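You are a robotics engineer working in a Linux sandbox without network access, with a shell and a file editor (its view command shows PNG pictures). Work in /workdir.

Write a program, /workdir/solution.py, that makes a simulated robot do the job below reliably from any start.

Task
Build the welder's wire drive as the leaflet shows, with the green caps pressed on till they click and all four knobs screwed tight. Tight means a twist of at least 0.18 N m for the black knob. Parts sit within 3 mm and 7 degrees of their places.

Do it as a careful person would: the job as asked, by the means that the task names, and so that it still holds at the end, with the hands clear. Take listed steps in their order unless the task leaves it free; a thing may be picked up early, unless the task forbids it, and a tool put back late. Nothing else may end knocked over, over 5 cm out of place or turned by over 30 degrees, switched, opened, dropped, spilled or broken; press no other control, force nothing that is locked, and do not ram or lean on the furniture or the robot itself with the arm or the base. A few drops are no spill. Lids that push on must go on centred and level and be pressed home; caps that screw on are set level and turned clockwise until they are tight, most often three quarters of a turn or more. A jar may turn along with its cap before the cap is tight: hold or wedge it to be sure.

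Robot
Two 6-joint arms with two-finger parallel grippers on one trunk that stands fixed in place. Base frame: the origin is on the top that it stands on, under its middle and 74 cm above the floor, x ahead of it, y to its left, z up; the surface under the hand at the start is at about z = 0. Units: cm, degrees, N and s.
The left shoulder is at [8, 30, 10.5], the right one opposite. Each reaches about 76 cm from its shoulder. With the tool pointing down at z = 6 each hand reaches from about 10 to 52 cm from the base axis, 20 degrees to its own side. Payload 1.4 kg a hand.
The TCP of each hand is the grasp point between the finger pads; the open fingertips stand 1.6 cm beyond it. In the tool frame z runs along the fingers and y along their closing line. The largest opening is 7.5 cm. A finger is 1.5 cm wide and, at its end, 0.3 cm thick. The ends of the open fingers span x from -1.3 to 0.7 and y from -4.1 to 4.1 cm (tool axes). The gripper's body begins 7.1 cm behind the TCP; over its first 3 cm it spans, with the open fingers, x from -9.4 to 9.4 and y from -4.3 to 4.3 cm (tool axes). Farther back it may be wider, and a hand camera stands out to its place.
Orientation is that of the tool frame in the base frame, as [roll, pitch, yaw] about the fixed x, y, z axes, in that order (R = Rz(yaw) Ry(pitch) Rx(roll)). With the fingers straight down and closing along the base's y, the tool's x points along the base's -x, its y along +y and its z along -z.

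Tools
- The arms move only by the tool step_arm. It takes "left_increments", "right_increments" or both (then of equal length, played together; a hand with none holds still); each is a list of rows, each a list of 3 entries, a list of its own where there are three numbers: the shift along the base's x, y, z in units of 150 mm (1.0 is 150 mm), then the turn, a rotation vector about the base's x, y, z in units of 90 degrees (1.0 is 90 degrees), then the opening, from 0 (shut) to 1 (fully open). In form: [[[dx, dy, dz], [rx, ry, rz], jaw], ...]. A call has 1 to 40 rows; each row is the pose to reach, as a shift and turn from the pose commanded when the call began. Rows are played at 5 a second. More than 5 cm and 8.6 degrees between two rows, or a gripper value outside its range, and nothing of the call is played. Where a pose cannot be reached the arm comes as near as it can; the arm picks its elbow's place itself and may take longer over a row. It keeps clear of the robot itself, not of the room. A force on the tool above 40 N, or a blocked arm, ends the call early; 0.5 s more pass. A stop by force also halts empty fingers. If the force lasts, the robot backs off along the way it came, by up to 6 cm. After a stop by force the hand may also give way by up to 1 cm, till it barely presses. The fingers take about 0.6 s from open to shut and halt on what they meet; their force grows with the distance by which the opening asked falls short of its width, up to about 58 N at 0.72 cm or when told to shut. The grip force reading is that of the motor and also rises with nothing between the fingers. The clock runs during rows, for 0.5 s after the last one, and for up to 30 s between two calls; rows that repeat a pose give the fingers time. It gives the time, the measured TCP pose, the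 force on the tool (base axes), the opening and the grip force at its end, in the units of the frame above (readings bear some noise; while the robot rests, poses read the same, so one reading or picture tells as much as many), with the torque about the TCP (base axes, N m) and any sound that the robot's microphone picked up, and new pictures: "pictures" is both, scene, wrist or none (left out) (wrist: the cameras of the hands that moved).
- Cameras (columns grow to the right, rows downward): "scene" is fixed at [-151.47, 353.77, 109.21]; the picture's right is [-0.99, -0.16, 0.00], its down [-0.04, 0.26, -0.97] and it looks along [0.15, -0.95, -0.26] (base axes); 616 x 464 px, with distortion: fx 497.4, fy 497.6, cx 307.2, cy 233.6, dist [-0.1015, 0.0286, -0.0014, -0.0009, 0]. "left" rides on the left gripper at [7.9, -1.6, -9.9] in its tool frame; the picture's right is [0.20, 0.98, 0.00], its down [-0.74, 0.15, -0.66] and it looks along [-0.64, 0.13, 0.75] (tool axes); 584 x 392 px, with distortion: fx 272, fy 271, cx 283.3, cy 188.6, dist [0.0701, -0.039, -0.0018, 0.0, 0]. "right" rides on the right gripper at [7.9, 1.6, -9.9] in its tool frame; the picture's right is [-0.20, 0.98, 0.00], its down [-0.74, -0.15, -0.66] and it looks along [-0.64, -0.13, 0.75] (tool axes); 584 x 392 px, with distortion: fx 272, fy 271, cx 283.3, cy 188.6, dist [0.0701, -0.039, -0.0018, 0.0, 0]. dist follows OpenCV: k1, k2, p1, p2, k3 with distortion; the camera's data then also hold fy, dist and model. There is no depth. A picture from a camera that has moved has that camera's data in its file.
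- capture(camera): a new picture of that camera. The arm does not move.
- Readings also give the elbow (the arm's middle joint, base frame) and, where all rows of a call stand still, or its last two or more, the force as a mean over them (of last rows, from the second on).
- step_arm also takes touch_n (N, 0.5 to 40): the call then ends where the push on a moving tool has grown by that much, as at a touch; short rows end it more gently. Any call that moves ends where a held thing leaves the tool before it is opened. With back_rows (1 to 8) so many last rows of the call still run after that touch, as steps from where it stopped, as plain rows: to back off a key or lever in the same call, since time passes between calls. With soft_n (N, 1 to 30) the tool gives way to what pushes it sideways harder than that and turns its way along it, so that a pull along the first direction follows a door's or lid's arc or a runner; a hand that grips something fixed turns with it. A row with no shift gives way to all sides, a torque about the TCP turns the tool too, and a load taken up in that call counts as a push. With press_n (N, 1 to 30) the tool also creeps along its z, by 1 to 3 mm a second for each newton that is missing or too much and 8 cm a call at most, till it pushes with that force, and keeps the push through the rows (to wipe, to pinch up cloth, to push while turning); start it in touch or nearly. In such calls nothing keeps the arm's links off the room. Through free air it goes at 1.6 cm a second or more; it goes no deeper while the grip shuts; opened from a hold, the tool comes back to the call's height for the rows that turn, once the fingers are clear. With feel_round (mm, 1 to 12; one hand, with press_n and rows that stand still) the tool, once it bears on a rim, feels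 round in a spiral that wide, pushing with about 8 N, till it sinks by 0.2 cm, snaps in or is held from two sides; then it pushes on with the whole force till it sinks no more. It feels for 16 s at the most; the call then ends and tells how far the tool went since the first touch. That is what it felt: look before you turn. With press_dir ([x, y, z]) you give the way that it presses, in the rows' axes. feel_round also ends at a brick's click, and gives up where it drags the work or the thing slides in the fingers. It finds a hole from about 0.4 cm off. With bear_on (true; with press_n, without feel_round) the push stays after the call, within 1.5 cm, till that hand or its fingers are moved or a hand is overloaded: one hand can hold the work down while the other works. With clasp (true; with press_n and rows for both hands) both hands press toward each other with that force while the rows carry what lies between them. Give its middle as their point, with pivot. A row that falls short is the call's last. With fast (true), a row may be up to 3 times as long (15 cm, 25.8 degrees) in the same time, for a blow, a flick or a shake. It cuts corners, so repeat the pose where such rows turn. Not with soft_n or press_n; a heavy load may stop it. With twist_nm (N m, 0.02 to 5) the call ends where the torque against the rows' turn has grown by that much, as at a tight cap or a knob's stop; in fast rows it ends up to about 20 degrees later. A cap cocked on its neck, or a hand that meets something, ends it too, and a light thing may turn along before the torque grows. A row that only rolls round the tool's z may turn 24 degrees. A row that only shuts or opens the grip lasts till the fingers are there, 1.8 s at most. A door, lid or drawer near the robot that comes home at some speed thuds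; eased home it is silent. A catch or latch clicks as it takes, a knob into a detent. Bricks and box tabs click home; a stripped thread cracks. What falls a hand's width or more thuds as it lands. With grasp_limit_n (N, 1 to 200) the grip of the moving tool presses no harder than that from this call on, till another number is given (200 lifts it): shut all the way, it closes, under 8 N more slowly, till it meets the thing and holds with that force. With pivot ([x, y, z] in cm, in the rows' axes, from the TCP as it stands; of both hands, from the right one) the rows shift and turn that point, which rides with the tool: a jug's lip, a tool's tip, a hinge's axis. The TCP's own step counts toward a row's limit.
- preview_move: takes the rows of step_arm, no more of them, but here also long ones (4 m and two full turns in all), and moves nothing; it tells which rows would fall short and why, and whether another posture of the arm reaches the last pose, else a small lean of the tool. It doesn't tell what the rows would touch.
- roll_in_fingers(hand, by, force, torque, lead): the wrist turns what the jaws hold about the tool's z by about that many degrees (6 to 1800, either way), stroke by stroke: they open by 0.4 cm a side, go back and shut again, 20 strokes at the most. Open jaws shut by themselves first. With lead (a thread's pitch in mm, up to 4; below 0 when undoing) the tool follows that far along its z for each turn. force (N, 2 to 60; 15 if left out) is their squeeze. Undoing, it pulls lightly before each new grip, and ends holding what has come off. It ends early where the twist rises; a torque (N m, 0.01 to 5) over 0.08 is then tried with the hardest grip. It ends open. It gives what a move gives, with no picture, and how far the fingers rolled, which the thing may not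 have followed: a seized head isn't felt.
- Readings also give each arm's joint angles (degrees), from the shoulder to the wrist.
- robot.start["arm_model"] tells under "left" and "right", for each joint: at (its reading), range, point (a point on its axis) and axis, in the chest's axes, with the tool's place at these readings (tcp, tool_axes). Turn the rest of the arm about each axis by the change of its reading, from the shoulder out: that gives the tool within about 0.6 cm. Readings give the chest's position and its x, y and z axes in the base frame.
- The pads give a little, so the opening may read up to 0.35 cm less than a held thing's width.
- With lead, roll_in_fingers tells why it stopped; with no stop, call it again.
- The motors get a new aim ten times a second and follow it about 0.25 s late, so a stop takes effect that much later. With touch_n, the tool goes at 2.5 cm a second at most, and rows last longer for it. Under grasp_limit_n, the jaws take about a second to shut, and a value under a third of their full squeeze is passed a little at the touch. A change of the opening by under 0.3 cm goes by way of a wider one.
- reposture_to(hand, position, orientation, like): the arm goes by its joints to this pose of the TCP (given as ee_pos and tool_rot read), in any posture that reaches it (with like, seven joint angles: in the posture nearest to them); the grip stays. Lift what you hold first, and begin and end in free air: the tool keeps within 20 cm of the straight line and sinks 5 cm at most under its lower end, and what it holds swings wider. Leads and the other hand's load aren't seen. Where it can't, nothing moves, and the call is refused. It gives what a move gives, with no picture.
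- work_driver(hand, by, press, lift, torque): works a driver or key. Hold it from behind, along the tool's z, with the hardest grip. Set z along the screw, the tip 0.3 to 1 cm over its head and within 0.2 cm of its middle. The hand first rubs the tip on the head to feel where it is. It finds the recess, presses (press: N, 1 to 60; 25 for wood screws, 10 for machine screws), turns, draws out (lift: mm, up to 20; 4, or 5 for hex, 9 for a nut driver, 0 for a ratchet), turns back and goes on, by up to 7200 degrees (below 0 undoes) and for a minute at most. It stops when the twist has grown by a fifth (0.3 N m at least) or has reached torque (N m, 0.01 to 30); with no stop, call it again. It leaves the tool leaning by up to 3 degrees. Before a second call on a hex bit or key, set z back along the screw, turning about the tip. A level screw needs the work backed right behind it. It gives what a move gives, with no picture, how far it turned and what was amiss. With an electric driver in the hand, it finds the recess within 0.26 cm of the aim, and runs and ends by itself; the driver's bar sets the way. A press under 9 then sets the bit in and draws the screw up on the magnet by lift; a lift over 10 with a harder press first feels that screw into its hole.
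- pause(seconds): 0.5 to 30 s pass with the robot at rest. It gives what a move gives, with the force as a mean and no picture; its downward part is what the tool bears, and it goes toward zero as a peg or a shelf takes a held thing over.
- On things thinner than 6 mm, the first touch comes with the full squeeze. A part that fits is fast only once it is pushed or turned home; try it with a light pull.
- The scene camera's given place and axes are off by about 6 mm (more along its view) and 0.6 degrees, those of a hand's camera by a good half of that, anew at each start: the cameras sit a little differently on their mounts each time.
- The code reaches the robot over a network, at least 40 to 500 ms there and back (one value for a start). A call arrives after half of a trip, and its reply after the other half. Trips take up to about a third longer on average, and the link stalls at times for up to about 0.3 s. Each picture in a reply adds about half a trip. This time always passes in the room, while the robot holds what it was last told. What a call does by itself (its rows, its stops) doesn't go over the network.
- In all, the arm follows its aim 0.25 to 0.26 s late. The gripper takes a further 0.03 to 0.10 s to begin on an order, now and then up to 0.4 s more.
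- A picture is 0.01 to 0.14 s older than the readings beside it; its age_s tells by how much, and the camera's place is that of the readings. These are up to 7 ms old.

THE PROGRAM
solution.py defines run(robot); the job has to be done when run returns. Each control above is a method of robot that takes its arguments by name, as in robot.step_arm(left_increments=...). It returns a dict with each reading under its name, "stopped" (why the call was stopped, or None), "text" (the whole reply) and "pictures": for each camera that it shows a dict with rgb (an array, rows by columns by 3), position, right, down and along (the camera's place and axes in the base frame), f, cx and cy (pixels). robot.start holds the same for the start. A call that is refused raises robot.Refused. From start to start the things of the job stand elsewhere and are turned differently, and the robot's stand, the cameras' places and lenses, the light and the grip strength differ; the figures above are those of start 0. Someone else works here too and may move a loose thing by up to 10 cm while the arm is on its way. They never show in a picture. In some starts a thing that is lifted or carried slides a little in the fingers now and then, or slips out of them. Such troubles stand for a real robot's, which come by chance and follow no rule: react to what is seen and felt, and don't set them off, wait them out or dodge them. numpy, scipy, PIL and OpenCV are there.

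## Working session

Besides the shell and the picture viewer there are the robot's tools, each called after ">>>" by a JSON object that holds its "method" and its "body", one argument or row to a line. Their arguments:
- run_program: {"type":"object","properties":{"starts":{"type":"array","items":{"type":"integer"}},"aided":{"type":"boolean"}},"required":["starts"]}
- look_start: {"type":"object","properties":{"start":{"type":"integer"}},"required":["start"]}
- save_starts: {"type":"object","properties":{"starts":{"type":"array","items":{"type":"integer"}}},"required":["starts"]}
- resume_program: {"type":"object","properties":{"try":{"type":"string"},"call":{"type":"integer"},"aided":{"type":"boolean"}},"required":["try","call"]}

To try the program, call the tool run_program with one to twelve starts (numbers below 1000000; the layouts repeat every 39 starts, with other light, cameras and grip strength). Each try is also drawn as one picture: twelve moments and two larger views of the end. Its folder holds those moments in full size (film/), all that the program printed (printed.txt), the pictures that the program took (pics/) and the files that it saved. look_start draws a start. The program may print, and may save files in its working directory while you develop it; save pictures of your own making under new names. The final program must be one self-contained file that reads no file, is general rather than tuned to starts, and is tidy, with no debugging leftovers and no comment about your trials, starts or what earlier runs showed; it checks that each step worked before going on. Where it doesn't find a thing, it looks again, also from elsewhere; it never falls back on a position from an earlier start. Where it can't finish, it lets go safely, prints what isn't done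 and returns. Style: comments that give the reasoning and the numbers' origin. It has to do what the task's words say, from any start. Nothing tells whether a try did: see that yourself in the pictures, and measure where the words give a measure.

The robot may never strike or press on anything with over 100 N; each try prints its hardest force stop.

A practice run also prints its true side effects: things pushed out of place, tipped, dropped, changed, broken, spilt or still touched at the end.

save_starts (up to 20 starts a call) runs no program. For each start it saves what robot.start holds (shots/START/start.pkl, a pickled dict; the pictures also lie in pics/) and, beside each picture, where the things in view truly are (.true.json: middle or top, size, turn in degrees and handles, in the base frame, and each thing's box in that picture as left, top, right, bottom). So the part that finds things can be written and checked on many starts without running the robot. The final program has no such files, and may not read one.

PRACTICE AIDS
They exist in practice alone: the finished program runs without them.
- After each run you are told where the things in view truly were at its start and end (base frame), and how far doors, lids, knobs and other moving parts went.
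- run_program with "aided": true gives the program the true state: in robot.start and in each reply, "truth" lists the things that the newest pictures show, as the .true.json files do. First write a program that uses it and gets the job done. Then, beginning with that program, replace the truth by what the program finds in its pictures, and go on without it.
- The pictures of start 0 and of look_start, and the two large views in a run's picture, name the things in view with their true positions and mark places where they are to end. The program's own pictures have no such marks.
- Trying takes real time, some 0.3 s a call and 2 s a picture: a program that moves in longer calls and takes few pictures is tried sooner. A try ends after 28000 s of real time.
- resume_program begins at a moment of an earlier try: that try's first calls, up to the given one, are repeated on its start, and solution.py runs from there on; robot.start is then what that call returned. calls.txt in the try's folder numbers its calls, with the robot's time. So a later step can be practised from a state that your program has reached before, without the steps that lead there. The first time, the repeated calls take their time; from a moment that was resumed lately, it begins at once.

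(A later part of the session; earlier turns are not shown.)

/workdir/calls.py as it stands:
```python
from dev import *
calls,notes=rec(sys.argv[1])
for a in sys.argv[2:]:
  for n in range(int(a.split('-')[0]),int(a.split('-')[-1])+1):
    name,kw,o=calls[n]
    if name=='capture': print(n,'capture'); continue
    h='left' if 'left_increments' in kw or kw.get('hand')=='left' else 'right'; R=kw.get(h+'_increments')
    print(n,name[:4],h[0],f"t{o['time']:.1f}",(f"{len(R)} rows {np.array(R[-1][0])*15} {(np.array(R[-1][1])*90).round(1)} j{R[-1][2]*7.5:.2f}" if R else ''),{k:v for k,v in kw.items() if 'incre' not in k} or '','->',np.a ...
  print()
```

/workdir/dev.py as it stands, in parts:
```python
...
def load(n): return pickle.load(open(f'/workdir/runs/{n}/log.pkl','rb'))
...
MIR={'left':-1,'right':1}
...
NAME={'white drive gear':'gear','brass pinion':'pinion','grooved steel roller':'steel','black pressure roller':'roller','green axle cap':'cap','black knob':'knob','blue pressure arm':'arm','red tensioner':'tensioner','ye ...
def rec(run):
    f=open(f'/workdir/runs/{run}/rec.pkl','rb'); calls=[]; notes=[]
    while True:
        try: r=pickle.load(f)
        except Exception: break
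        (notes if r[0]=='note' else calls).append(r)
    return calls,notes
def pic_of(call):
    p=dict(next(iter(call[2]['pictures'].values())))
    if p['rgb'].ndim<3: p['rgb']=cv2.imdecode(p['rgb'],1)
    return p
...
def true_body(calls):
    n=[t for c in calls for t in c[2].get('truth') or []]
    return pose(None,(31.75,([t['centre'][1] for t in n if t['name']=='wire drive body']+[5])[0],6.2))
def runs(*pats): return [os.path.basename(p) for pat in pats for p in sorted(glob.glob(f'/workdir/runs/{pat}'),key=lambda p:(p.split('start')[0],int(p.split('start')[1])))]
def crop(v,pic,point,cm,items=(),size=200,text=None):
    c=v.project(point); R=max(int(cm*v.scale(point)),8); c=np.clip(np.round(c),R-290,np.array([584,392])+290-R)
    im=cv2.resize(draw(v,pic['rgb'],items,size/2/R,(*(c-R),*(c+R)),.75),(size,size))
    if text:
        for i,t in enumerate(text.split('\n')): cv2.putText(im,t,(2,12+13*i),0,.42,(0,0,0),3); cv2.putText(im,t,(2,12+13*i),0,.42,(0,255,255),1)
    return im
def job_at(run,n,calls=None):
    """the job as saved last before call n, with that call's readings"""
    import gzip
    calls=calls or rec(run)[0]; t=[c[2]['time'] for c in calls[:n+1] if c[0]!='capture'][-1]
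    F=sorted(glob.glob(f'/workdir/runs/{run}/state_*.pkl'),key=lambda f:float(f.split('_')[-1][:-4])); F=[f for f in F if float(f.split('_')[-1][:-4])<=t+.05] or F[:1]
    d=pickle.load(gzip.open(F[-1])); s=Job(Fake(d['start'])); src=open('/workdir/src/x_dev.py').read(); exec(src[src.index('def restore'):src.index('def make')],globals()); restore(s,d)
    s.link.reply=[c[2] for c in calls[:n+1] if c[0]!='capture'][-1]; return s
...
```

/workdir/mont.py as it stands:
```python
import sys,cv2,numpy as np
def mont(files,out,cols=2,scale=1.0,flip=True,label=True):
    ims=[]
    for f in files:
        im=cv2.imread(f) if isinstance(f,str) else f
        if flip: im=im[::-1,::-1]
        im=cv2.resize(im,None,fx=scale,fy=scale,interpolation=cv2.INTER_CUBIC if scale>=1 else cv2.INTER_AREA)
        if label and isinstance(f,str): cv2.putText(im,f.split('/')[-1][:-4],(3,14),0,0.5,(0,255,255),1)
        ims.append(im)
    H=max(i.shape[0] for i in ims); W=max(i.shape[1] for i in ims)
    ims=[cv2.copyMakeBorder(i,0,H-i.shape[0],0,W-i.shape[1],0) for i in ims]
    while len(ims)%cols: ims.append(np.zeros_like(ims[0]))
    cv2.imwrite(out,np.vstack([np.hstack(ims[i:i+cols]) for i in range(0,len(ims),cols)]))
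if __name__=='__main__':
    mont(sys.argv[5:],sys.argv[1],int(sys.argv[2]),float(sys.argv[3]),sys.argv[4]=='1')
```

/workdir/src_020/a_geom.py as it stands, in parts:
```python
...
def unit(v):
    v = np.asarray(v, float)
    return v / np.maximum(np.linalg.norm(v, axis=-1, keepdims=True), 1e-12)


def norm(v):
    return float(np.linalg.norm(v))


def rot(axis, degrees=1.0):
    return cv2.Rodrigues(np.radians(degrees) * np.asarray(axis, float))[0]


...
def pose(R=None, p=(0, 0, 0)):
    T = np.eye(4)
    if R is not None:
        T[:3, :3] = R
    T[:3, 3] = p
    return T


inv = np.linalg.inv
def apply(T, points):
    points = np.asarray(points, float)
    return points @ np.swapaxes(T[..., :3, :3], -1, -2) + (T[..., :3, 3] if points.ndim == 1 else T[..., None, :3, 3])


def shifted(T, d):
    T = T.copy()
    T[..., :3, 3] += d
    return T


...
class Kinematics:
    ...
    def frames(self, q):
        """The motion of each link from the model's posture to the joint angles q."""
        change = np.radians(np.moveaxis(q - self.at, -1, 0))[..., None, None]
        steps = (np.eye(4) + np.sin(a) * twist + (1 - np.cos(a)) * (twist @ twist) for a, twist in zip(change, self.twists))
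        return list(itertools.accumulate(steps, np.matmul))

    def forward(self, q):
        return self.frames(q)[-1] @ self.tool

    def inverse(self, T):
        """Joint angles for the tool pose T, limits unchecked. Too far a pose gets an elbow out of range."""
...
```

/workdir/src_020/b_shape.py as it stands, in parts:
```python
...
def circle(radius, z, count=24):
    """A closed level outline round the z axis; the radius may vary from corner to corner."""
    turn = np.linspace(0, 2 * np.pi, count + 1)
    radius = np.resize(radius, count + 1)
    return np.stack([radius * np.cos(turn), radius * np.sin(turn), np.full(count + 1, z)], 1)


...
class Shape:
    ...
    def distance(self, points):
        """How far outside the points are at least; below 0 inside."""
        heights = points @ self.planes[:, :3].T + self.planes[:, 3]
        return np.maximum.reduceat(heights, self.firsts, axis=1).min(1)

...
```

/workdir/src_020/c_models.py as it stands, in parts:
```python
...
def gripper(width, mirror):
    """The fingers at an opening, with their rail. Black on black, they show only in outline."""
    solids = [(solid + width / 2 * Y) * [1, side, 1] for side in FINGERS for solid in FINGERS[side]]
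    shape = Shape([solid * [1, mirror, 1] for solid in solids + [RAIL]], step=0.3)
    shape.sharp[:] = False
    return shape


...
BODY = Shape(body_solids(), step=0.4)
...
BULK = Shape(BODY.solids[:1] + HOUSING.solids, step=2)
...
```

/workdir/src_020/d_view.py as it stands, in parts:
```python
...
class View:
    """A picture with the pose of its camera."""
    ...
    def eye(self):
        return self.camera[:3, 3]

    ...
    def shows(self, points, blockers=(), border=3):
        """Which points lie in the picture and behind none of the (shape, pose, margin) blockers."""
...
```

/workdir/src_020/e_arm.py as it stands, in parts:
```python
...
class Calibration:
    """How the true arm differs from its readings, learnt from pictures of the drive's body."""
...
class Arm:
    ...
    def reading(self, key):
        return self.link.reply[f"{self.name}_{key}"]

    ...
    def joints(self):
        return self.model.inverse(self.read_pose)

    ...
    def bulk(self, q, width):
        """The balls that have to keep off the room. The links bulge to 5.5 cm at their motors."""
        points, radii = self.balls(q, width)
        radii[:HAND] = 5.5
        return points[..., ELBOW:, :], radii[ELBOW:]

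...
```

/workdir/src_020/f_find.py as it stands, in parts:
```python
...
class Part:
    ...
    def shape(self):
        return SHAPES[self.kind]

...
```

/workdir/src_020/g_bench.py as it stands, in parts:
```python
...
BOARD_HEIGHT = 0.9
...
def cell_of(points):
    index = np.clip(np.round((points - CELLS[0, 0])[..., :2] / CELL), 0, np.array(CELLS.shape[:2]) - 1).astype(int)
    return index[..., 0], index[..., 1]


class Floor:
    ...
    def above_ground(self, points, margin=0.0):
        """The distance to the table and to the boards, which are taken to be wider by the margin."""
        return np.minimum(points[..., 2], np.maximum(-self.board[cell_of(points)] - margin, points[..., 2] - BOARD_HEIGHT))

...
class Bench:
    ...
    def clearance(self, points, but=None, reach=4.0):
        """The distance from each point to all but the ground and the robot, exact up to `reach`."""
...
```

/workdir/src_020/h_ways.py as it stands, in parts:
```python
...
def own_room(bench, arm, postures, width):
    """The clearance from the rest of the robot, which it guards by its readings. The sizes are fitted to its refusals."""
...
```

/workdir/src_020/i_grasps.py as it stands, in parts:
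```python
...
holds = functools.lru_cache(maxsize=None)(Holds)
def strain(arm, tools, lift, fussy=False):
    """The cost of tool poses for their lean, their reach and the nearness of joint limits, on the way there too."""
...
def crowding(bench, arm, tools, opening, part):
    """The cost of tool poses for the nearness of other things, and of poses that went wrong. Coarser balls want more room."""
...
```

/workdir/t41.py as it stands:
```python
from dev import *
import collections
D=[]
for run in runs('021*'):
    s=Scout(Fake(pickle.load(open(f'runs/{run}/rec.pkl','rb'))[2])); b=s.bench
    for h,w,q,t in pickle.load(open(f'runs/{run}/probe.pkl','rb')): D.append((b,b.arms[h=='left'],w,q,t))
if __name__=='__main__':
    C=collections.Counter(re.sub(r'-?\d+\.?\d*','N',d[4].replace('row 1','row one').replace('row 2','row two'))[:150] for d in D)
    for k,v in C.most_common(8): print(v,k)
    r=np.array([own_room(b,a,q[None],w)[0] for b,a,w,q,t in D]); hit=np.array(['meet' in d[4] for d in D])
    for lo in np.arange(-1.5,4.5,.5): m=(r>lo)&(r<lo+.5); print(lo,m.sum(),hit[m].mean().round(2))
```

```bash
cd /workdir && cat > t42.py <<'E'
from t41 import *
D=[d for d in D if 'row 1' not in d[4] and ('meet' in d[4] or 'every row' in d[4])]
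hit=np.array(['meet' in d[4] for d in D]); N=len(D); print(N,hit.mean())
W=np.array([d[2] for d in D]); M=np.array([d[1].mirror for d in D])
Th=np.array([d[1].model.forward(d[3]) for d in D])
# obstacle frames, each with its origin on the base axis at z=0 in the model posture; 3 = mast
F=np.array([[pose(None,a.model.base),a.model.frames(q)[0]@pose(rot(Z,a.model.at[0]),a.model.base),a.model.frames(q)[1]@pose(rot(Z,a.model.at[0])@rot(Y,a.model.at[1]),a.model.points[1]),np.eye(4)] for b,a,w,q,t in D])
a=D[0][1]; print(a.model.points-a.model.base,a.model.at)
r0=np.array([own_room(b,a,q[None],w)[0] for b,a,w,q,t in D])
def report(r):
    print(' '.join(f'{lo}:{hit[(r>lo)&(r<=lo+.5)].mean():.2f}({((r>lo)&(r<=lo+.5)).sum()})' for lo in np.arange(-1.5,4,.5)))
report(r0)
if __name__=='__main__':
  # hand balls: x,y,z,r, kind(0 fixed sym,1 finger,2 camera mirror)
  H=np.array([(0,.2,1.3,.4,1),(-.6,.45,-1.5,.9,1),(-.3,1,-4.2,1,1),(-4,1,-4.2,1,1),(-.3,1.5,-5.8,1.1,1),(-4,1.4,-5.8,1.25,1),(-8.3,1.1,-6.5,1.25,1),(-7.9,2.9,-8.3,1.6,0),(-4.4,2.9,-8.3,1.6,0),(-.9,2.9,-8.3,1.6,0),(-4.4,0,-12,3.1,0),(-4.4,0,-16,3.1,0),(8.2,1.7,-10.5,1.7,2),(8.2,0,-10.5,1.2,2),(8.2,3.4,-10.5,1.2,2),(5,1,-12,1.6,2),(1.5,0,-12.5,1.6,2),(-4.4,0,-21,3.5,0)],float)
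  O=np.array([(0,0,2,5.3,0),(-3.5,5.2,0,4.8,0),(-1,5.2,0,4.8,0),(2,0,10.5,4.5,1),(2,2,10.5,3.5,1),(0,2,6,3.5,1),(0,1.5,4,3,2),(0,0,9,3.3,2),(0,0,14,3.2,2),(0,0,19,3.2,2),(0,0,0,4.8,3),(-1.5,0,7,3.7,3),(-1.5,0,12,3.7,3),(-1.5,0,17,3.7,3),(-1.5,0,22,3.7,3),(-1.5,0,28,3.7,3)],float)
  H0,O0=H.copy(),O.copy(); P=np.vstack([H[:,:4],O[:,:4]]); P0=P.copy(); nh=len(H); m1=m2=0
  for it in range(500):
    h,o=P[:nh],P[nh:]; S=np.array([1,-1])
    sy=np.where(H[:,4]==2,M[:,None,None]+0*S[:,None],S[:,None]*np.ones((N,1,1)))  # N,2,nh
    hp=np.stack(np.broadcast_arrays(h[:,0],sy*(h[:,1]+(H[:,4]==1)*W[:,None,None]/2),h[:,2]),-1).reshape(N,-1,3); hw=apply(Th,hp)
    op=(o[None,:,:3]*np.array([[1,1,1],[1,-1,1]])[:,None]).reshape(-1,3); fo=np.tile(O[:,4].astype(int),2); ow=np.einsum('njab,jb->nja',F[:,fo,:3,:3],op)+F[:,fo,:3,3]
    d=np.array([cdist(x,y) for x,y in zip(hw,ow)])-np.tile(h[:,3],2)[:,None]-np.tile(o[:,3],2); k=d.reshape(N,-1).argmin(1); i,j=np.unravel_index(k,d.shape[1:]); n=np.arange(N); r=d[n,i,j]
    sc=max(.6*.99**it,.15); p=1/(1+np.exp(np.clip(r/sc,-30,30))); g=(hit-p)/sc/(1+(np.abs(r)/2)**2)
    u=unit(hw[n,i]-ow[n,j]); G=(P-P0)*1.0
    gh=np.einsum('nab,na->nb',Th[:,:3,:3],u); gh[:,1]*=sy.reshape(N,-1)[n,i]; np.add.at(G,i%nh,np.c_[gh,-np.ones(N)]*g[:,None])
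    go=-np.einsum('nab,na->nb',F[n,fo[j],:3,:3],u); go[:,1]*=np.where(j<len(O),1,-1); np.add.at(G,nh+j%len(O),np.c_[go,-np.ones(N)]*g[:,None])
    G[:nh]+=6*(P-P0)[:nh]; G[:nh,3]+=30*(P-P0)[:nh,3]
    m1=.9*m1+.1*G; m2=.99*m2+.01*G*G; P-=.03*(1-it/520)*m1/np.sqrt(m2+1e-6)
    if it%100==99: print(it,((r<0)!=hit).mean().round(3))
  report(r)
  for k in range(len(P)): print(P0[k],P[k],np.r_[H[:,4],O[:,4]][k],(((i%nh==k)|(nh+j%len(O)==k))&(abs(r)<.7)).sum())
  for k in np.flatnonzero(hit&(r>.7))[:12]: print(D[k][3].round(),W[k],r[k].round(1),D[k][4][60:200])
E
python3 t42.py
```

```text
2679 0.3292273236282195
[[ 0.    0.    6.42]
 [ 2.    0.02 10.51]
 [13.51  0.1  34.27]
 [38.65  0.3  36.34]
 [42.47  0.32 28.86]
 [38.45  0.32 25.41]] [ 0.43 25.86 73.21 81.99 89.61  0.44]
-1.5:0.94(218) -1.0:0.93(223) -0.5:0.78(220) 0.0:0.50(247) 0.5:0.33(242) 1.0:0.16(267) 1.5:0.09(249) 2.0:0.09(205) 2.5:0.02(226) 3.0:0.02(209) 3.5:0.01(189)Traceback (most recent call last):
  File "/workdir/t42.py", line 22, in <module>
    op=(o[None,:,:3]*np.array([[1,1,1],[1,-1,1]])[:,None]).reshape(-1,3); fo=np.tile(O[:,4].astype(int),2); ow=np.einsum('njab,jb->nja',F[:,fo,:3,:3],op)+F[:,fo,:3,3]
                                                                                                               ~~~~~~~~~~~~~~~~~~~~~~~~~~~~~~~~~~~~~~~~~~^~~~~~~~~~~~~
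ValueError: operands could not be broadcast together with shapes (2679,32,3) (32,2679,3) 
```

```bash
cd /workdir && sed -i "s/+F\[:,fo,:3,3\]/+F[...,:3,3][:,fo]/" t42.py && time python3 t42.py
```

```text
2679 0.3292273236282195
[[ 0.    0.    6.42]
 [ 2.    0.02 10.51]
 [13.51  0.1  34.27]
 [38.65  0.3  36.34]
 [42.47  0.32 28.86]
 [38.45  0.32 25.41]] [ 0.43 25.86 73.21 81.99 89.61  0.44]
-1.5:0.94(218) -1.0:0.93(223) -0.5:0.78(220) 0.0:0.50(247) 0.5:0.33(242) 1.0:0.16(267) 1.5:0.09(249) 2.0:0.09(205) 2.5:0.02(226) 3.0:0.02(209) 3.5:0.01(189)
99 0.044
199 0.042
299 0.042
399 0.042
499 0.042
-1.5:0.99(164) -1.0:0.99(204) -0.5:0.78(232) 0.0:0.20(239) 0.5:0.03(236) 1.0:0.01(264) 1.5:0.00(228) 2.0:0.00(204) 2.5:0.00(196) 3.0:0.01(171) 3.5:0.01(123)
[0.  0.2 1.3 0.4] [0.34 0.02 1.24 0.2 ] 1.0 84
[-0.6   0.45 -1.5   0.9 ] [-0.25  0.1  -1.3   1.02] 1.0 54
[-0.3  1.  -4.2  1. ] [ 0.08  1.31 -4.06  1.18] 1.0 56
[-4.   1.  -4.2  1. ] [-4.63  1.07 -3.4   1.18] 1.0 31
[-0.3  1.5 -5.8  1.1] [-0.26  1.97 -5.95  1.21] 1.0 69
[-4.    1.4  -5.8   1.25] [-4.17  1.74 -5.74  1.31] 1.0 16
[-8.3   1.1  -6.5   1.25] [-9.06  1.91 -6.55  1.36] 1.0 36
[-7.9  2.9 -8.3  1.6] [-7.91  2.89 -8.3   1.6 ] 0.0 2
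[-4.4  2.9 -8.3  1.6] [-4.25  2.74 -8.35  1.57] 0.0 6
[-0.9  2.9 -8.3  1.6] [-1.05  3.05 -8.19  1.58] 0.0 40
[ -4.4   0.  -12.    3.1] [ -4.35  -0.   -12.03   3.1 ] 0.0 3
[ -4.4   0.  -16.    3.1] [ -4.42   0.   -16.02   3.09] 0.0 2
[  8.2   1.7 -10.5   1.7] [  8.41   1.65 -11.31   1.59] 2.0 146
[  8.2   0.  -10.5   1.2] [  8.02   1.09 -10.58   1.  ] 2.0 21
[  8.2   3.4 -10.5   1.2] [  7.97   2.8  -10.78   0.99] 2.0 67
[  5.    1.  -12.    1.6] [  5.17   1.12 -11.77   1.5 ] 2.0 16
[  1.5   0.  -12.5   1.6] [  1.26   0.4  -12.35   1.48] 2.0 5
[ -4.4   0.  -21.    3.5] [ -4.45  -0.16 -21.23   3.68] 0.0 4
[0.  0.  2.  5.3] [-0.54  0.    2.15  4.73] 0.0 2
[-3.5  5.2  0.   4.8] [-3.4   4.36  0.38  4.55] 0.0 5
[-1.   5.2  0.   4.8] [0.04 7.01 3.08 4.3 ] 0.0 212
[ 2.   0.  10.5  4.5] [ 2.26  0.   10.39  4.28] 1.0 183
[ 2.   2.  10.5  3.5] [ 1.65  1.9  10.68  3.07] 1.0 30
[0.  2.  6.  3.5] [-0.1   1.87  6.    3.33] 1.0 1
[0.  1.5 4.  3. ] [0.96 0.   3.55 3.79] 2.0 96
[0.  0.  9.  3.3] [-0.4  -0.46  9.9   4.05] 2.0 35
[ 0.   0.  14.   3.2] [-0.   0.  14.   3.2] 2.0 0
[ 0.   0.  19.   3.2] [ 0.   0.  19.   3.2] 2.0 0
[0.  0.  0.  4.8] [-0.4   1.02  1.7   5.57] 3.0 38
[-1.5  0.   7.   3.7] [-1.23 -0.    8.13  3.96] 3.0 30
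[-1.5  0.  12.   3.7] [-2.95 -0.82 11.89  2.95] 3.0 7
[-1.5  0.  17.   3.7] [-3.47 -1.39 16.19  3.32] 3.0 8
[-1.5  0.  22.   3.7] [-1.68 -0.   22.99  3.14] 3.0 8
[-1.5  0.  28.   3.7] [-2.04 -0.   28.15  2.68] 3.0 3
[ 77. -17. 144.  49.  84.  91.] 3.5 1.4  the robot's body; short by 11.9 cm and 5.0 degrees; another posture of the arm reaches the last pose)
[ 88. -27. 153.  36.  76.  57.] 6.4 1.2  the robot's body; short by 15.7 cm and 15.0 degrees; another posture of the arm reaches the last pose)
[ 99. -37. 122.  70.  86.  -0.] 0.5 3.7 t the robot's body; short by 10.1 cm and 16.0 degrees; another posture of the arm reaches the last pose)
[ 92.   8. 122.  84.  89. -85.] 0.5 0.9 t the robot's body; short by 13.3 cm and 238.0 degrees; another posture of the arm reaches the last pose)
[81. 26. 87. 69. 72. 65.] 3.5 1.2 t the robot's body; short by 9.3 cm and 19.0 degrees; another posture of the arm reaches the last pose)
[ 97. -12. 136.  58.  74.   1.] 0.5 0.9  the robot's body; short by 13.3 cm and 19.0 degrees; another posture of the arm reaches the last pose)
[ 84. -41. 137.  70. 111. 104.] 6.4 3.2  the robot's body; short by 14.2 cm and 17.0 degrees; another posture of the arm reaches the last pose)
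[ 80. -27. 153.  40. 111. 111.] 6.4 0.9  the robot's body; short by 8.7 cm and 9.0 degrees; another posture of the arm reaches the last pose)
real	0m24.561s
user	0m22.228s
sys	0m2.159s
```

```bash
cd /workdir && python3 calls.py 020_start2 99-109 | cut -c1-190; python3 - <<'E'
from dev import *
for run in runs('020*'):
    F=sorted(glob.glob(f'runs/{run}/state_*.pkl'),key=os.path.getmtime)
    if F:
        import gzip; d=pickle.load(gzip.open(F[-1])); print(run,*[(a['state']*Calibration.SPREAD)[:10].round(1) for a in d['arms']])
E
python3 see.py 020_start2 78 87 100 127
```

```text
99 step r t185.1 27 rows [-3.42 -0.15 -4.96] [   6.7    4.5 -100.9] j6.40  -> [ 16.88 -27.9    6.66] [-178.3   10.   147.1] w 6.36 0.1 F [0.0, 0.2, -0.3] [0.03, -0.03, 0.03] 
100 capture
101 step r t187.0 4 rows [ 0.2  -0.28 -2.66] [-0.  0.  0.] j6.40  -> [ 17.11 -28.02   3.99] [-178.2   10.   146.9] w 6.36 0.2 F [-1.1, 0.5, -0.8] [0.02, 0.01, -0.01] 
102 step r t188.0 2 rows [-0.39 -0.23 -0.14] [0.7 0.1 0.3] j6.40  -> [ 16.77 -28.3    3.79] [-178.1    9.5  147.4] w 6.36 0.0 F [-0.4, 0.0, 0.3] [-0.04, 0.03, 0.01] 
103 step r t189.2 3 rows [ 0.57  0.09 -1.65] [-0.7 -0.1 -0.3] j6.40  -> [ 17.17 -28.26   2.51] [-178.1    9.9  147.1] w 6.32 0.1 F [-3.7, -2.2, 6.4] [0.18, -0.71, -0.03] 
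104 step r t190.2 2 rows [-0.26 -0.13 -0.44] [0.7 0.  0.1] j6.40  -> [ 17.2  -28.28   2.4 ] [-179.1    9.8  147. ] w 6.36 0.1 F [-1.5, 1.8, 7.3] [0.05, -0.46, -0.01] 
105 step r t191.2 2 rows [-0.31 -0.12 -0.33] [-0.2  0.5  0. ] j6.40  -> [ 17.17 -28.3    2.26] [-179.2    9.8  147.1] w 6.36 0.1 F [-3.6, -0.1, 11.5] [0.16, -0.75, -0.03] 
106 step r t192.2 2 rows [-0.28 -0.1  -0.19] [-0.3  0.6 -0.1] j6.40  -> [ 17.16 -28.28   2.22] [-179.3   10.   147.1] w 6.36 0.0 F [-2.7, -0.3, 12.7] [0.12, -0.82, 0.05] 
107 step r t193.1 1 rows [0. 0. 0.] [0. 0. 0.] j0.00 {'grasp_limit_n': 40} -> [ 17.13 -28.25   2.09] [-179.5   10.   147.2] w 5.64 0.1 F [-0.9, -0.2, -0.1] [0.02, 0.02, 0.0] stopped in row 1
108 step r t194.1 1 rows [0. 0. 0.] [0. 0. 0.] j6.40  -> [ 16.85 -28.48   2.2 ] [-178.3    9.7  147.3] w 6.43 0.1 F [-3.4, -1.1, 2.2] [0.04, -0.35, -0.03] 
109 step r t195.1 5 rows [-0.69  0.19  4.45] [-0.4  0.8 -0.2] j6.40  -> [ 16.82 -28.39   3.28] [-178.6    9.9  147.3] w 6.46 0.0 F [1.6, -1.2, -2.1] [0.0, -0.07, 0.05] 

020_start1 [ 0.2 -0.7 -0.1  0.9 -0.2  0.8  0.  -0.   0.6  0.5] [-0.2  0.1 -0.2 -0.4 -0.1 -1.1  0.1  0.1  0.4  0.8]
020_start2 [ 0.4  0.7  0.4  0.9 -2.2  2.1 -0.   0.   0.4  0.5] [0. 0. 0. 0. 0. 0. 0. 0. 0. 0.]
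020_start3 [-0.  -0.2  0.6  0.5  1.5 -0.6  0.  -0.   0.3  0.6] [ 0.1  1.1 -0.5  3.7  1.3 -0.1 -0.1  0.  -0.3 -0.6]
020_start6 [ 0.2 -0.3 -0.8 -5.2 -1.5 -2.9  0.   0.1 -0.1 -0. ] [-0.1 -0.   0.2 -0.9  2.  -1.1  0.   0.   0.5  0.8]
020_start7 [-0.5 -0.6  0.7 -2.   0.2 -1.8  0.1 -0.   0.3  0.4] [ 0.3 -0.4 -0.5 -3.6 -2.7  4.1  0.   0.1  0.1  0.4]
020_start8 [-0.7 -0.2  0.3 -2.5 -2.1 -2.1  0.   0.   0.4  0.4] [ 0.6  0.2  0.5  1.6 -0.2  2.7  0.  -0.   0.4  1.2]
020_start9 [-0.5  0.2 -0.4  1.8 -2.8 -1.   0.   0.1  0.3  0.4] [ 0.3 -0.1  0.6  2.1 -0.7  1.3  0.   0.   0.3  0.5]
020_start19 [-0.8 -0.7  0.1  0.8  2.  -3.3  0.1  0.   0.4  1.3] [ 1.2  0.1 -0.8 -0.1  1.7  0.3  0.   0.1  0.1  0.3]
020_start24 [ 0.1 -0.2  0.2  2.8  0.1  0.2  0.   0.   0.6  0.6] [-0.3 -0.4  0.5 -0.9 -2.2 -3.8  0.1  0.   0.3  0.1]
```

View /workdir/pics/m.png

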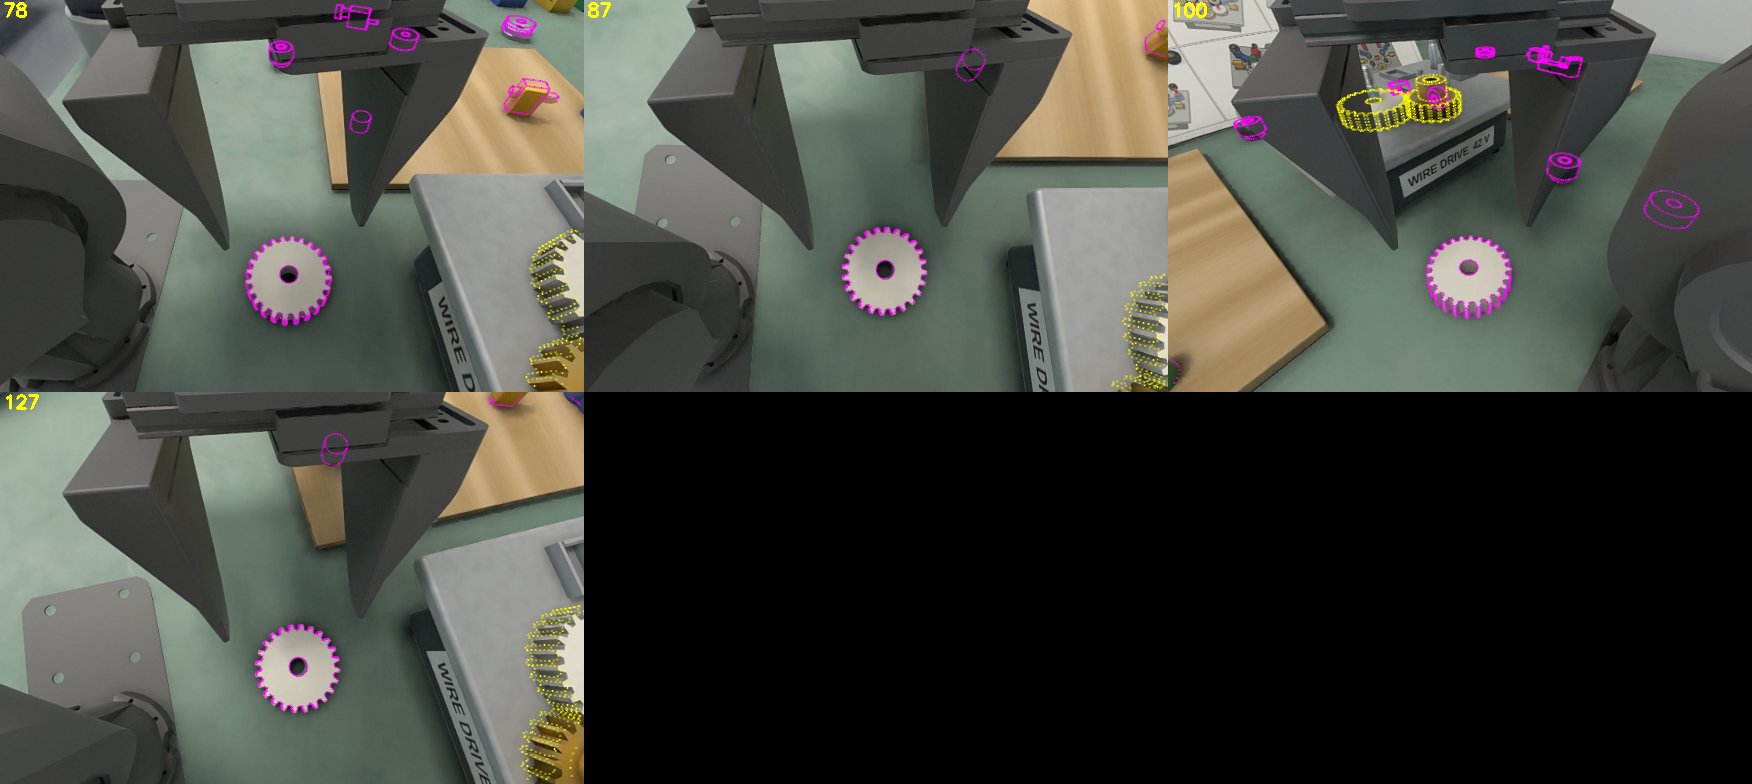

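```bash
cd /workdir && cat > t43.py <<'E'
from dev import *
run=sys.argv[1]; calls,_=rec(run)
for n in map(int,sys.argv[2:]):
    s=job_at(run,n,calls); b=s.bench; a=b.arms['left_increments' in calls[n][1]]; T=a.tool
    C=apply(b.body,np.array([(-7.96,-10.45,0),(-7.96,10.45,0),(7.94,10.45,0),(7.94,-10.45,0),(-7.96,-10.45,0)])); E=np.vstack([np.linspace(p,q,400) for p,q in zip(C,C[1:])]); L=apply(inv(T),E); L=L[np.linalg.norm(L,axis=1)<13]
    print(n,'w',a.width,'F',a.reading('wrist_force'),a.reading('torque'),[L[np.argmin(abs(L[:,1]-y))] for y in np.outer((1,-1),a.width/2+np.array([0,1.2,2.4])).ravel() if abs(L[:,1]-y).min()<.1])
    P,R=a.bulk(a.joints[None],round(a.width,1)); d=BODY.distance(apply(inv(b.body),P[0]))-R; i=d.argmin(); print('   model',d.min(),apply(inv(T),P[0,i]),R[i])
E
python3 t43.py 020_start2 102 103 104 106; awk '$1>=330 && $1<=366' runs/020_start8/log.txt | grep -v STATE | cut -c1-200; python3 calls.py 020_start8 355-362 | cut -c1-190
```

```text
102 w 6.36 F [-0.4, 0.0, 0.3] [-0.04, 0.03, 0.01] [array([-6.67,  3.16, -1.81]), array([-5.8 ,  4.4 , -1.94]), array([-4.95,  5.59, -2.06]), array([-11.16,  -3.19,  -1.15]), array([-12.  ,  -4.38,  -1.03])]
   model 1.1741575758047784 [-4.38  4.18 -4.2 ] 0.9840229885057472
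103 w 6.32 F [-3.7, -2.2, 6.4] [0.18, -0.71, -0.03] [array([-6.39,  3.14, -3.1 ]), array([-5.51,  4.37, -3.23]), array([-4.66,  5.56, -3.36]), array([-10.87,  -3.14,  -2.4 ]), array([-11.75,  -4.37,  -2.27])]
   model 0.16465139796803263 [-4.38  4.13 -4.2 ] 0.9840229885057472
104 w 6.36 F [-1.5, 1.8, 7.3] [0.05, -0.46, -0.01] [array([-6.35,  3.18, -3.16]), array([-5.5 ,  4.37, -3.27]), array([-4.65,  5.56, -3.38]), array([-10.91,  -3.19,  -2.59]), array([-11.76,  -4.38,  -2.48])]
   model 0.13617177265539815 [-4.38  4.18 -4.2 ] 0.9840229885057472
106 w 6.36 F [-2.7, -0.3, 12.7] [0.12, -0.82, 0.05] [array([-6.46,  3.17, -3.3 ]), array([-5.61,  4.36, -3.41]), array([-4.73,  5.59, -3.52]), array([-10.97,  -3.17,  -2.74]), array([-11.82,  -4.36,  -2.63])]
   model 0.20164507255978115 [-4.38  4.18 -4.2 ] 0.9840229885057472
333 617s c44   body sup 0.47 [-0.02  0.01  0.02] [-0.19  0.13 -0.2 ]
333 617s c44   RESULT yellow sup 0.55 off 0.06 turn 1.8 TRUE [-0.01 -0.02  0.04] tilt 0 yaw 89.0
336 628s c46 TROUBLE there is no way to take the yellow
338 633s c48 TROUBLE there is no way to take the yellow
340 637s c49 TROUBLE there is no way to take the yellow
340 637s c50 search yellow
344 643s c52 TROUBLE there is no way to take the yellow
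346 647s c53 TROUBLE there is no way to take the yellow
348 651s c55 TROUBLE there is no way to take the yellow
348 651s c55 search yellow
352 660s c57 approach yellow [ 26.13 -15.58   1.27] 2 right cost 23.9 lean 157 score 2.3 [  2.2 157.7] True TRUE [ 0.92  1.51 -0.67] tilt 90 yaw 169.0
354 668s c59 approach yellow [ 27.1  -14.26   0.72] 1 right cost 10.4 lean 150 score 4.7 [  4.42 179.7 ] True TRUE [-0.01  0.15 -0.12] tilt 90 yaw 169.0
356 678s c61 approach yellow [ 26.99 -14.32   0.82] 1 right cost 30.6 lean 48 score 3.0 [0.21 7.28] True TRUE [ 0.11  0.21 -0.22] tilt 90 yaw 169.0
360 684s c61   at grasp [-0.41 -0.28 -0.19]
362 687s c61 TROUBLE the fingers missed the yellow
364 692s c63 TROUBLE there is no way to take the yellow
366 696s c65 TROUBLE there is no way to take the yellow
366 696s c65 search yellow
355 step r t677.6 29 rows [ 0.16  0.55 -2.21] [  -3.9 -100.9  140. ] j5.50  -> [ 27.36 -16.14   3.77] [ 176.5   42.9 -105. ] w 5.54 0.0 F [-1.4, -0.5, -1.3] [-0.01, -0.02, -0.03] 
356 capture
357 step r t680.0 4 rows [ 0.1   1.83 -2.01] [ 2.9 -3.3 -6.3] j5.50  -> [ 27.43 -14.15   1.85] [ 179.8   46.5 -108.5] w 5.54 0.0 F [0.8, -0.2, 0.5] [0.01, 0.01, 0.01] 
358 step r t681.3 3 rows [ 0.45  1.29 -1.2 ] [-0.  -0.1 -0. ] j5.50  -> [ 28.04 -12.94   1.1 ] [-179.7   47.2 -108.7] w 5.52 0.1 F [0.1, -2.4, 2.8] [-0.01, 0.17, 0.06] 
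359 step r t682.5 2 rows [-0.2   0.13 -0.5 ] [-0.8  0.6  0.8] j5.50  -> [ 28.12 -12.84   1.06] [ 179.9   46.8 -108.7] w 5.54 0.0 F [-4.8, -8.8, 9.9] [0.13, 0.3, 0.26] 
360 step r t683.6 2 rows [-0.29  0.03 -0.45] [-0.5  0.2  0.5] j5.50  -> [ 28.15 -12.74   1.04] [-179.9   47.  -108.5] w 5.52 0.0 F [-1.9, -11.5, 15.2] [0.04, 0.52, 0.34] 
361 step r t684.6 1 rows [0. 0. 0.] [0. 0. 0.] j5.50  -> [ 28.16 -12.71   1.04] [-179.8   47.1 -108.4] w 5.52 0.1 F [-1.4, -9.0, 12.7] [0.09, 0.42, 0.26] 
362 step r t686.6 6 rows [-0.64 -3.38  3.94] [ 1.3 -0.5 -1.1] j5.50  -> [ 26.81 -16.15   3.36] [ 179.7   46.3 -108.8] w 5.54 0.1 F [-0.4, 0.6, -1.2] [0.02, -0.03, -0.02] 
```

```bash
cd /workdir && python3 see.py 020_start8 336 346 352 354 356 364
```

```text
(no output)
```

View /workdir/pics/m.png

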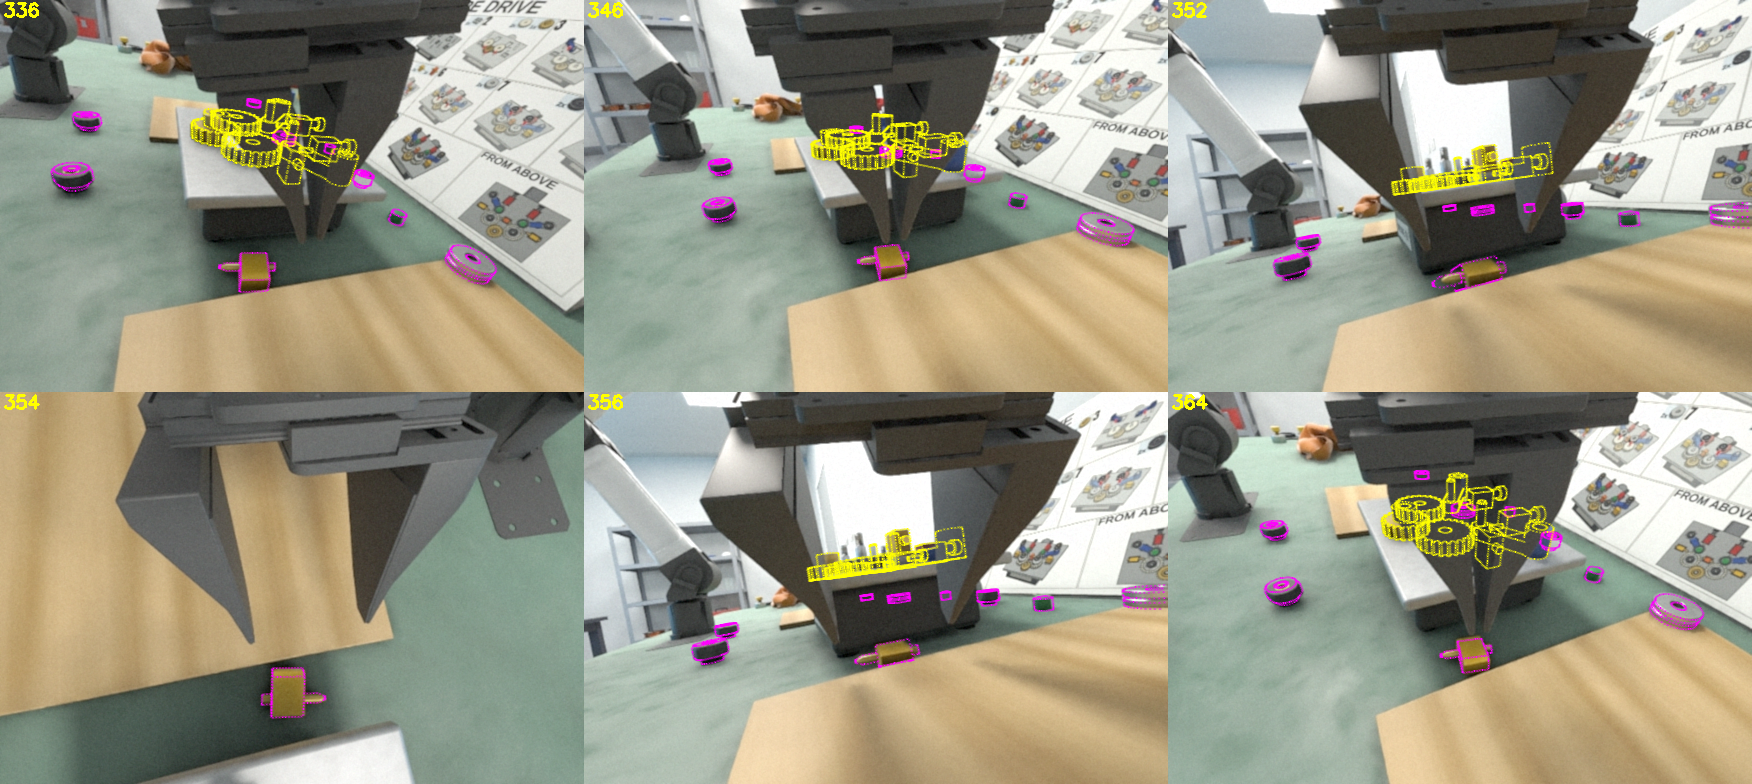

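```bash
cd /workdir && cat > t44.py <<'E'
"""t44.py RUN n kind : why grasps fail"""
from dev import *
run,n,kind=sys.argv[1],int(sys.argv[2]),sys.argv[3]; s=job_at(run,n); b=s.bench; b.mishaps=[]; H=holds(kind)
for part in [p for p in b.loose if p.kind==kind]:
  print(part.middle,part.rest,'body',apply(inv(b.body),part.middle),'board',b.floor.board[cell_of(part.middle)])
  bottom=apply(part.T,part.shape.corners)[:,2].min(); T=shifted(part.T,((bottom if bottom>1.6 else BOARD_HEIGHT*(bottom>.45))-bottom)*Z); out=[]
  for arm in s.arms:
    for h in range(len(H.poses)):
      tools=T@H.grasps[:,h]; st=strain(arm,tools,1)
      for l in np.flatnonzero(st<30):
        q=arm.calibration.inverse(tools[l:l+1]); w=H.widths[h]+.8; P,R=arm.bulk(q,round(w,1)); c=(b.clearance(P,part,reach=7)-R)[0]; i=(c/np.minimum(.2+.55*R,1.1)).argmin(); sunk=((1.3*R-b.floor.above_ground(P,margin=.5))*(1+R))[0]
        out.append((-min(c[i],1)+max(sunk.max(),0)+st[l]/20,f'{arm.name[0]} w{H.widths[h]} risk{H.risks[h]} z{tools[l][:3,2]} x{tools[l][:3,0]} strain {st[l]:.1f} clear {c[i]:.2f} at {apply(inv(tools[l]),P[0,i]).round(1)} own {own_room(b,arm,q,round(w))[0]:.1f} sunk {sunk.max():.2f} crowd {crowding(b,arm,tools[l:l+1],w,part)[0]:.1f}'))
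  for _,l in sorted(out)[:10]: print('  ',l)
E
python3 t44.py 020_start8 340 yellow
```

```text
(no output)
```

```bash
cd /workdir && python3 t44.py 020_start8 337 yellow
```

```text
[ 27.04 -14.19   0.59] 1 body [ -4.01 -11.99  -5.61] board -2.2
   r w4.0 risk2.5 z[ 0.16  0.69 -0.71] x[-0.16 -0.69 -0.71] strain 1.8 clear 0.11 at [-3.3  3.1 -2.8] own 5.3 sunk -0.18 crowd inf
   r w4.0 risk1.5 z[ 0.13  0.59 -0.79] x[-0.17 -0.77 -0.61] strain 0.9 clear -0.17 at [-3.3  3.1 -2.8] own 6.1 sunk 0.39 crowd inf
   r w4.0 risk2.5 z[ 0.13  0.59 -0.79] x[-0.17 -0.77 -0.61] strain 0.9 clear -0.59 at [-3.3  3.1 -2.8] own 6.3 sunk -0.19 crowd inf
   r w4.0 risk1.5 z[ 0.16  0.69 -0.71] x[-0.16 -0.69 -0.71] strain 1.8 clear 0.32 at [-4.4  3.4 -4.2] own 5.1 sunk 0.92 crowd inf
   l w4.0 risk2.5 z[-0.03 -0.13 -0.99] x[ 0.22  0.97 -0.13] strain 0.6 clear -0.67 at [-0.3 -3.4 -4.2] own 10.3 sunk -0.27 crowd inf
   r w4.0 risk2.5 z[ 0.06  0.25 -0.97] x[-0.21 -0.94 -0.26] strain 0.2 clear -0.75 at [-3.3  3.1 -2.8] own 9.3 sunk -0.24 crowd inf
   r w4.0 risk1.5 z[ 0.08  0.37 -0.92] x[-0.2  -0.9  -0.38] strain 0.3 clear -0.65 at [-3.3  3.1 -2.8] own 8.1 sunk 0.22 crowd inf
   r w4.0 risk2.5 z[ 0.11  0.49 -0.87] x[-0.19 -0.84 -0.5 ] strain 0.5 clear -0.90 at [-3.3  3.1 -2.8] own 7.3 sunk -0.20 crowd inf
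   r w4.0 risk2.5 z[ 0.03  0.13 -0.99] x[-0.22 -0.97 -0.13] strain 0.2 clear -0.96 at [-4.4 -3.4 -4.2] own 10.4 sunk -0.26 crowd inf
   r w4.0 risk1.5 z[ 0.06  0.25 -0.97] x[-0.21 -0.94 -0.26] strain 0.2 clear -0.87 at [-4.6 -3.6 -5.8] own 9.1 sunk 0.11 crowd inf
```

```bash
cd /workdir && awk '$1>=395 && $1<=590' runs/020_start9/log.txt | grep -v -E 'STATE|   body|   hold|above|carrier' | cut -c1-170 | awk '/ rub /{r++; if(r>3) next} !/ rub /{r=0} {print}' | head -70
```

```text
397 574s c43   down 1.36 [ 0.1  -0.01  1.35] [0.9, 0.8, 0.9]
399 576s c43   down 0.16 [ 0.28 -0.04  0.4 ] [1.8, 0.9, 1.5]
400 576s c43   down -0.40 [ 0.31 -0.04 -0.12] [1.0, 0.1, 3.6]
401 576s c43   part [-0.08 -0.2  -0.07] tilt 0.4 TRUE [-0.1  -0.01  0.05] tilt 1 yaw 74.0
406 581s c43   RESULT roller sup 0.55 off 0.05 turn 2.3 TRUE [ 0.   -0.03 -0.01] tilt 0 yaw 74.0
408 586s c44 approach roller [22.19 19.67  1.48] 0 right cost 5.1 lean 22 score 7.7 [0.22 1.79] False TRUE [-0.07 -0.25  0.02] tilt 0 yaw -178.0
411 590s c44   at grasp [ 0.07 -0.02 -0.09]
414 594s c44 fit_in cost 2.0 lean 23 [ 38.   1. 111.  46. 102.  24.]
416 597s c45   part [ 0.25 -0.11  3.24] tilt 1.0 TRUE [-0.08  0.    0.05] tilt 0 yaw 121.0
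422 604s c45   down 1.21 [-0.1   0.01  1.49] [1.5, 0.9, 0.5]
424 606s c45   down 0.01 [0.18 0.01 0.49] [0.8, 1.1, 1.4]
425 607s c45   down -0.40 [ 0.13 -0.04  0.07] [0.6, 0.0, -0.7]
426 607s c45   part [-0.06  0.11  0.05] tilt 0.2 TRUE [-0.1  -0.02  0.03] tilt 1 yaw 121.0
431 612s c45   RESULT roller sup 0.63 off 0.05 turn 2.3 TRUE [-0.   -0.03 -0.02] tilt 0 yaw 121.0
433 617s c47 approach cap [ 23.32 -31.38   1.54] 0 right cost 2.9 lean 0 score 9.4 [0.2  2.07] False TRUE [-0.    0.07  0.06] tilt 0 yaw -78.0
438 623s c47   at grasp [ 0.05 -0.07 -0.03]
441 627s c47 fit_in cost 0.5 lean 0 [ 29.   9.  99.  71.  92. 105.]
443 630s c47   part [ 0.25 -0.11  1.49] tilt 0.7 TRUE [0.01 0.02 0.03] tilt 1 yaw -95.0
449 636s c47   down 0.07 [-0.03 -0.09  0.21] [0.0, 0.0, 0.4]
450 637s c47   down -0.40 [-0.06 -0.09  0.02] [2.2, 1.1, 2.6]
451 637s c47   part [ 0.04 -0.02  0.04] tilt 0.5 TRUE [-0.    0.01  0.09] tilt 0 yaw -95.0
456 643s c48   RESULT cap sup 0.79 off 0.02 turn 0.3 TRUE [-0.03  0.09  0.13] tilt 0 yaw -95.0
461 654s c48    >> None | heard: snap
461 654s c48   press [-0.01 -0.09  0.08] [1.3, 1.6, 6.0]
465 658s c48   RESULT cap sup 0.63 off 0.10 turn 1.1 
468 668s c50 approach cap [52.59 19.57  0.84] 1 left cost 10.5 lean 45 score 1.3 [0.84 1.87] True TRUE [-0.76 -0.3  -0.04] tilt 90 yaw -88.0
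475 677s c50   at grasp [-0.15 -0.02 -0.04]
482 688s c50   set down [16.25  6.27  0.33] [0.16 0.12 0.11] [0.6, 0.7, 5.6]
489 702s c51 approach cap [16.11  5.99  0.66] 0 right cost 3.0 lean 0 score 7.7 [ 0.4  17.81] False TRUE [-0.23 -0.16  0.04] tilt 180 yaw -80.0
489 702s c51 TROUBLE no free way for the right arm
491 704s c52 approach cap [16.06  5.82  0.66] 0 right cost 2.9 lean 0 score 9.0 [0.17 0.24] False TRUE [-0.19  0.01  0.04] tilt 180 yaw -80.0
494 708s c52   at grasp [-0.07 -0.06  0.07]
497 712s c52 fit_in cost 0.5 lean 0 [  34.    1.  107.   69.   92. -100.]
499 718s c52   part [-0.27 -0.34  1.77] tilt 5.9 TRUE [ 0.02 -0.11  0.08] tilt 179 yaw 68.0
503 722s c52   down -0.02 [-0.19 -0.03  0.72] [0.6, 0.4, 5.2]
504 723s c52     rub 0.60 0.26 [ 0.26 -0.19 -0.  ] [-0.42 -0.27 -0.08] [-2.1, -0.3, 4.1]
505 725s c52     rub 0.56 -0.06 [ 0.1   0.07 -0.01] [-0.84 -1.63 -0.16] [1.7, -0.1, 4.2]
506 726s c52     rub 0.68 0.41 [ 0.33 -0.27 -0.06] [-0.03 -1.28  0.1 ] [-1.6, 0.4, 5.7]
520 752s c52   part [-0.03  0.05  0.77] tilt 4.2 TRUE [ 0.   -0.12  0.07] tilt 177 yaw 68.0
523 754s c52   part [-0.01 -0.01  1.86] tilt 0.5 TRUE [ 0.06 -0.08  0.08] tilt 175 yaw 68.0
528 760s c53   down -0.02 [0.02 0.1  0.73] [2.1, 0.1, 3.5]
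529 761s c53     rub 0.60 0.32 [ 0.32 -0.13 -0.02] [-0.42  0.02 -0.28] [-3.6, -2.0, 3.3]
530 763s c53     rub 0.53 -0.11 [0.14 0.03 0.  ] [-0.59 -1.44 -0.17] [3.9, 1.1, 6.2]
531 764s c53     rub 0.67 0.53 [ 0.43 -0.33 -0.03] [ 0.15 -1.01 -0.01] [-0.6, 1.7, 4.7]
545 790s c53   part [ 0.3  -0.04  0.77] tilt 3.6 TRUE [-0.02 -0.14  0.07] tilt 177 yaw 68.0
548 792s c53   part [0.11 0.06 1.78] tilt 0.8 TRUE [ 0.05 -0.14  0.06] tilt 174 yaw 68.0
553 798s c53   down -0.04 [-0.01  0.1   0.68] [3.9, 0.6, 5.1]
554 799s c53     rub 0.60 0.31 [ 0.31 -0.1  -0.02] [-0.44 -0.26 -0.28] [-4.1, -2.5, 4.2]
555 801s c53     rub 0.53 -0.08 [ 0.12  0.06 -0.02] [-0.55 -1.65 -0.27] [1.3, -0.6, 3.9]
556 802s c53     rub 0.66 0.50 [ 0.37 -0.33 -0.05] [ 0.42 -1.3   0.08] [-1.8, 0.5, 4.0]
570 827s c53   part [0.22 0.01 0.76] tilt 3.8 TRUE [-0.   -0.18  0.08] tilt 177 yaw 68.0
571 828s c53 TROUBLE the cap does not go in
577 840s c54   set down [ 14.22 -56.18   0.26] [ 0.21 -0.19  0.29] [-0.8, 1.0, 4.5]
583 848s c54 approach cap [ 14.45 -56.01   0.69] 0 right cost 2.9 lean 0 score 8.0 [0.38 0.57] False TRUE [-0.18  0.16  0.01] tilt 176 yaw -125.0
586 852s c55   at grasp [-0.07  0.01  0.06]
589 855s c55 fit_in cost 0.9 lean 5 [ 27.   9.  99.  66.  91. -18.]
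```

```bash
cd /workdir && cat > t45.py <<'E'
"""crops of a kind by true tilt"""
from dev import *
kind=sys.argv[1]; out=[]
for run in runs(*sys.argv[2:]):
    calls,notes=rec(run); TB=true_body(calls)
    for _,tag,d in notes:
        if tag!='notice': continue
        v=None
        for t in calls[d['n']][2].get('truth') or []:
            if NAME.get(t['name'])!=kind or t['centre'][2]>5: continue
            m=apply(d['body']@inv(TB),t['centre'])
            if norm(m-d['camera'][:3,3])>34: continue
            if v is None: p=pic_of(calls[d['n']]); v=View(p,d['camera'])
            if not v.shows(m+circle(1,0),[(gripper(round(d['w'],1),MIR[d['h']]),v.camera@inv(d['mount']),0),(BULK,d['body'],0)]).all(): continue
            out.append(dict(run=run,n=d['n'],tilt=t['tilt'],yaw=t['yaw'],m=m,dist=norm(m-v.eye),d=d,pic=calls[d['n']],im=crop(v,p,m,1.8 if kind=='cap' else 2.6,(),140,f"{run[9:]}:{d['n']} t{t['tilt']} d{norm(m-v.eye):.0f}")))
pickle.dump(out,open(f'{kind}s.pkl','wb'))
G=[sorted([o for o in out if lo<=o['tilt']<hi],key=lambda o:o['dist']) for lo,hi in ((0,45),(45,135),(135,181))]; print([len(g) for g in G])
os.path.exists('pics/m.png') and os.remove('pics/m.png')
mont([o['im'] for g in G for o in (g[::max(len(g)//24,1)]*24)[:24 if len(g)>12 else 12]],'pics/m.png',12,1,False)
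E
python3 t45.py cap '011*' '01[3-9]*' '020*'
```

```text
[142, 7, 13]
```

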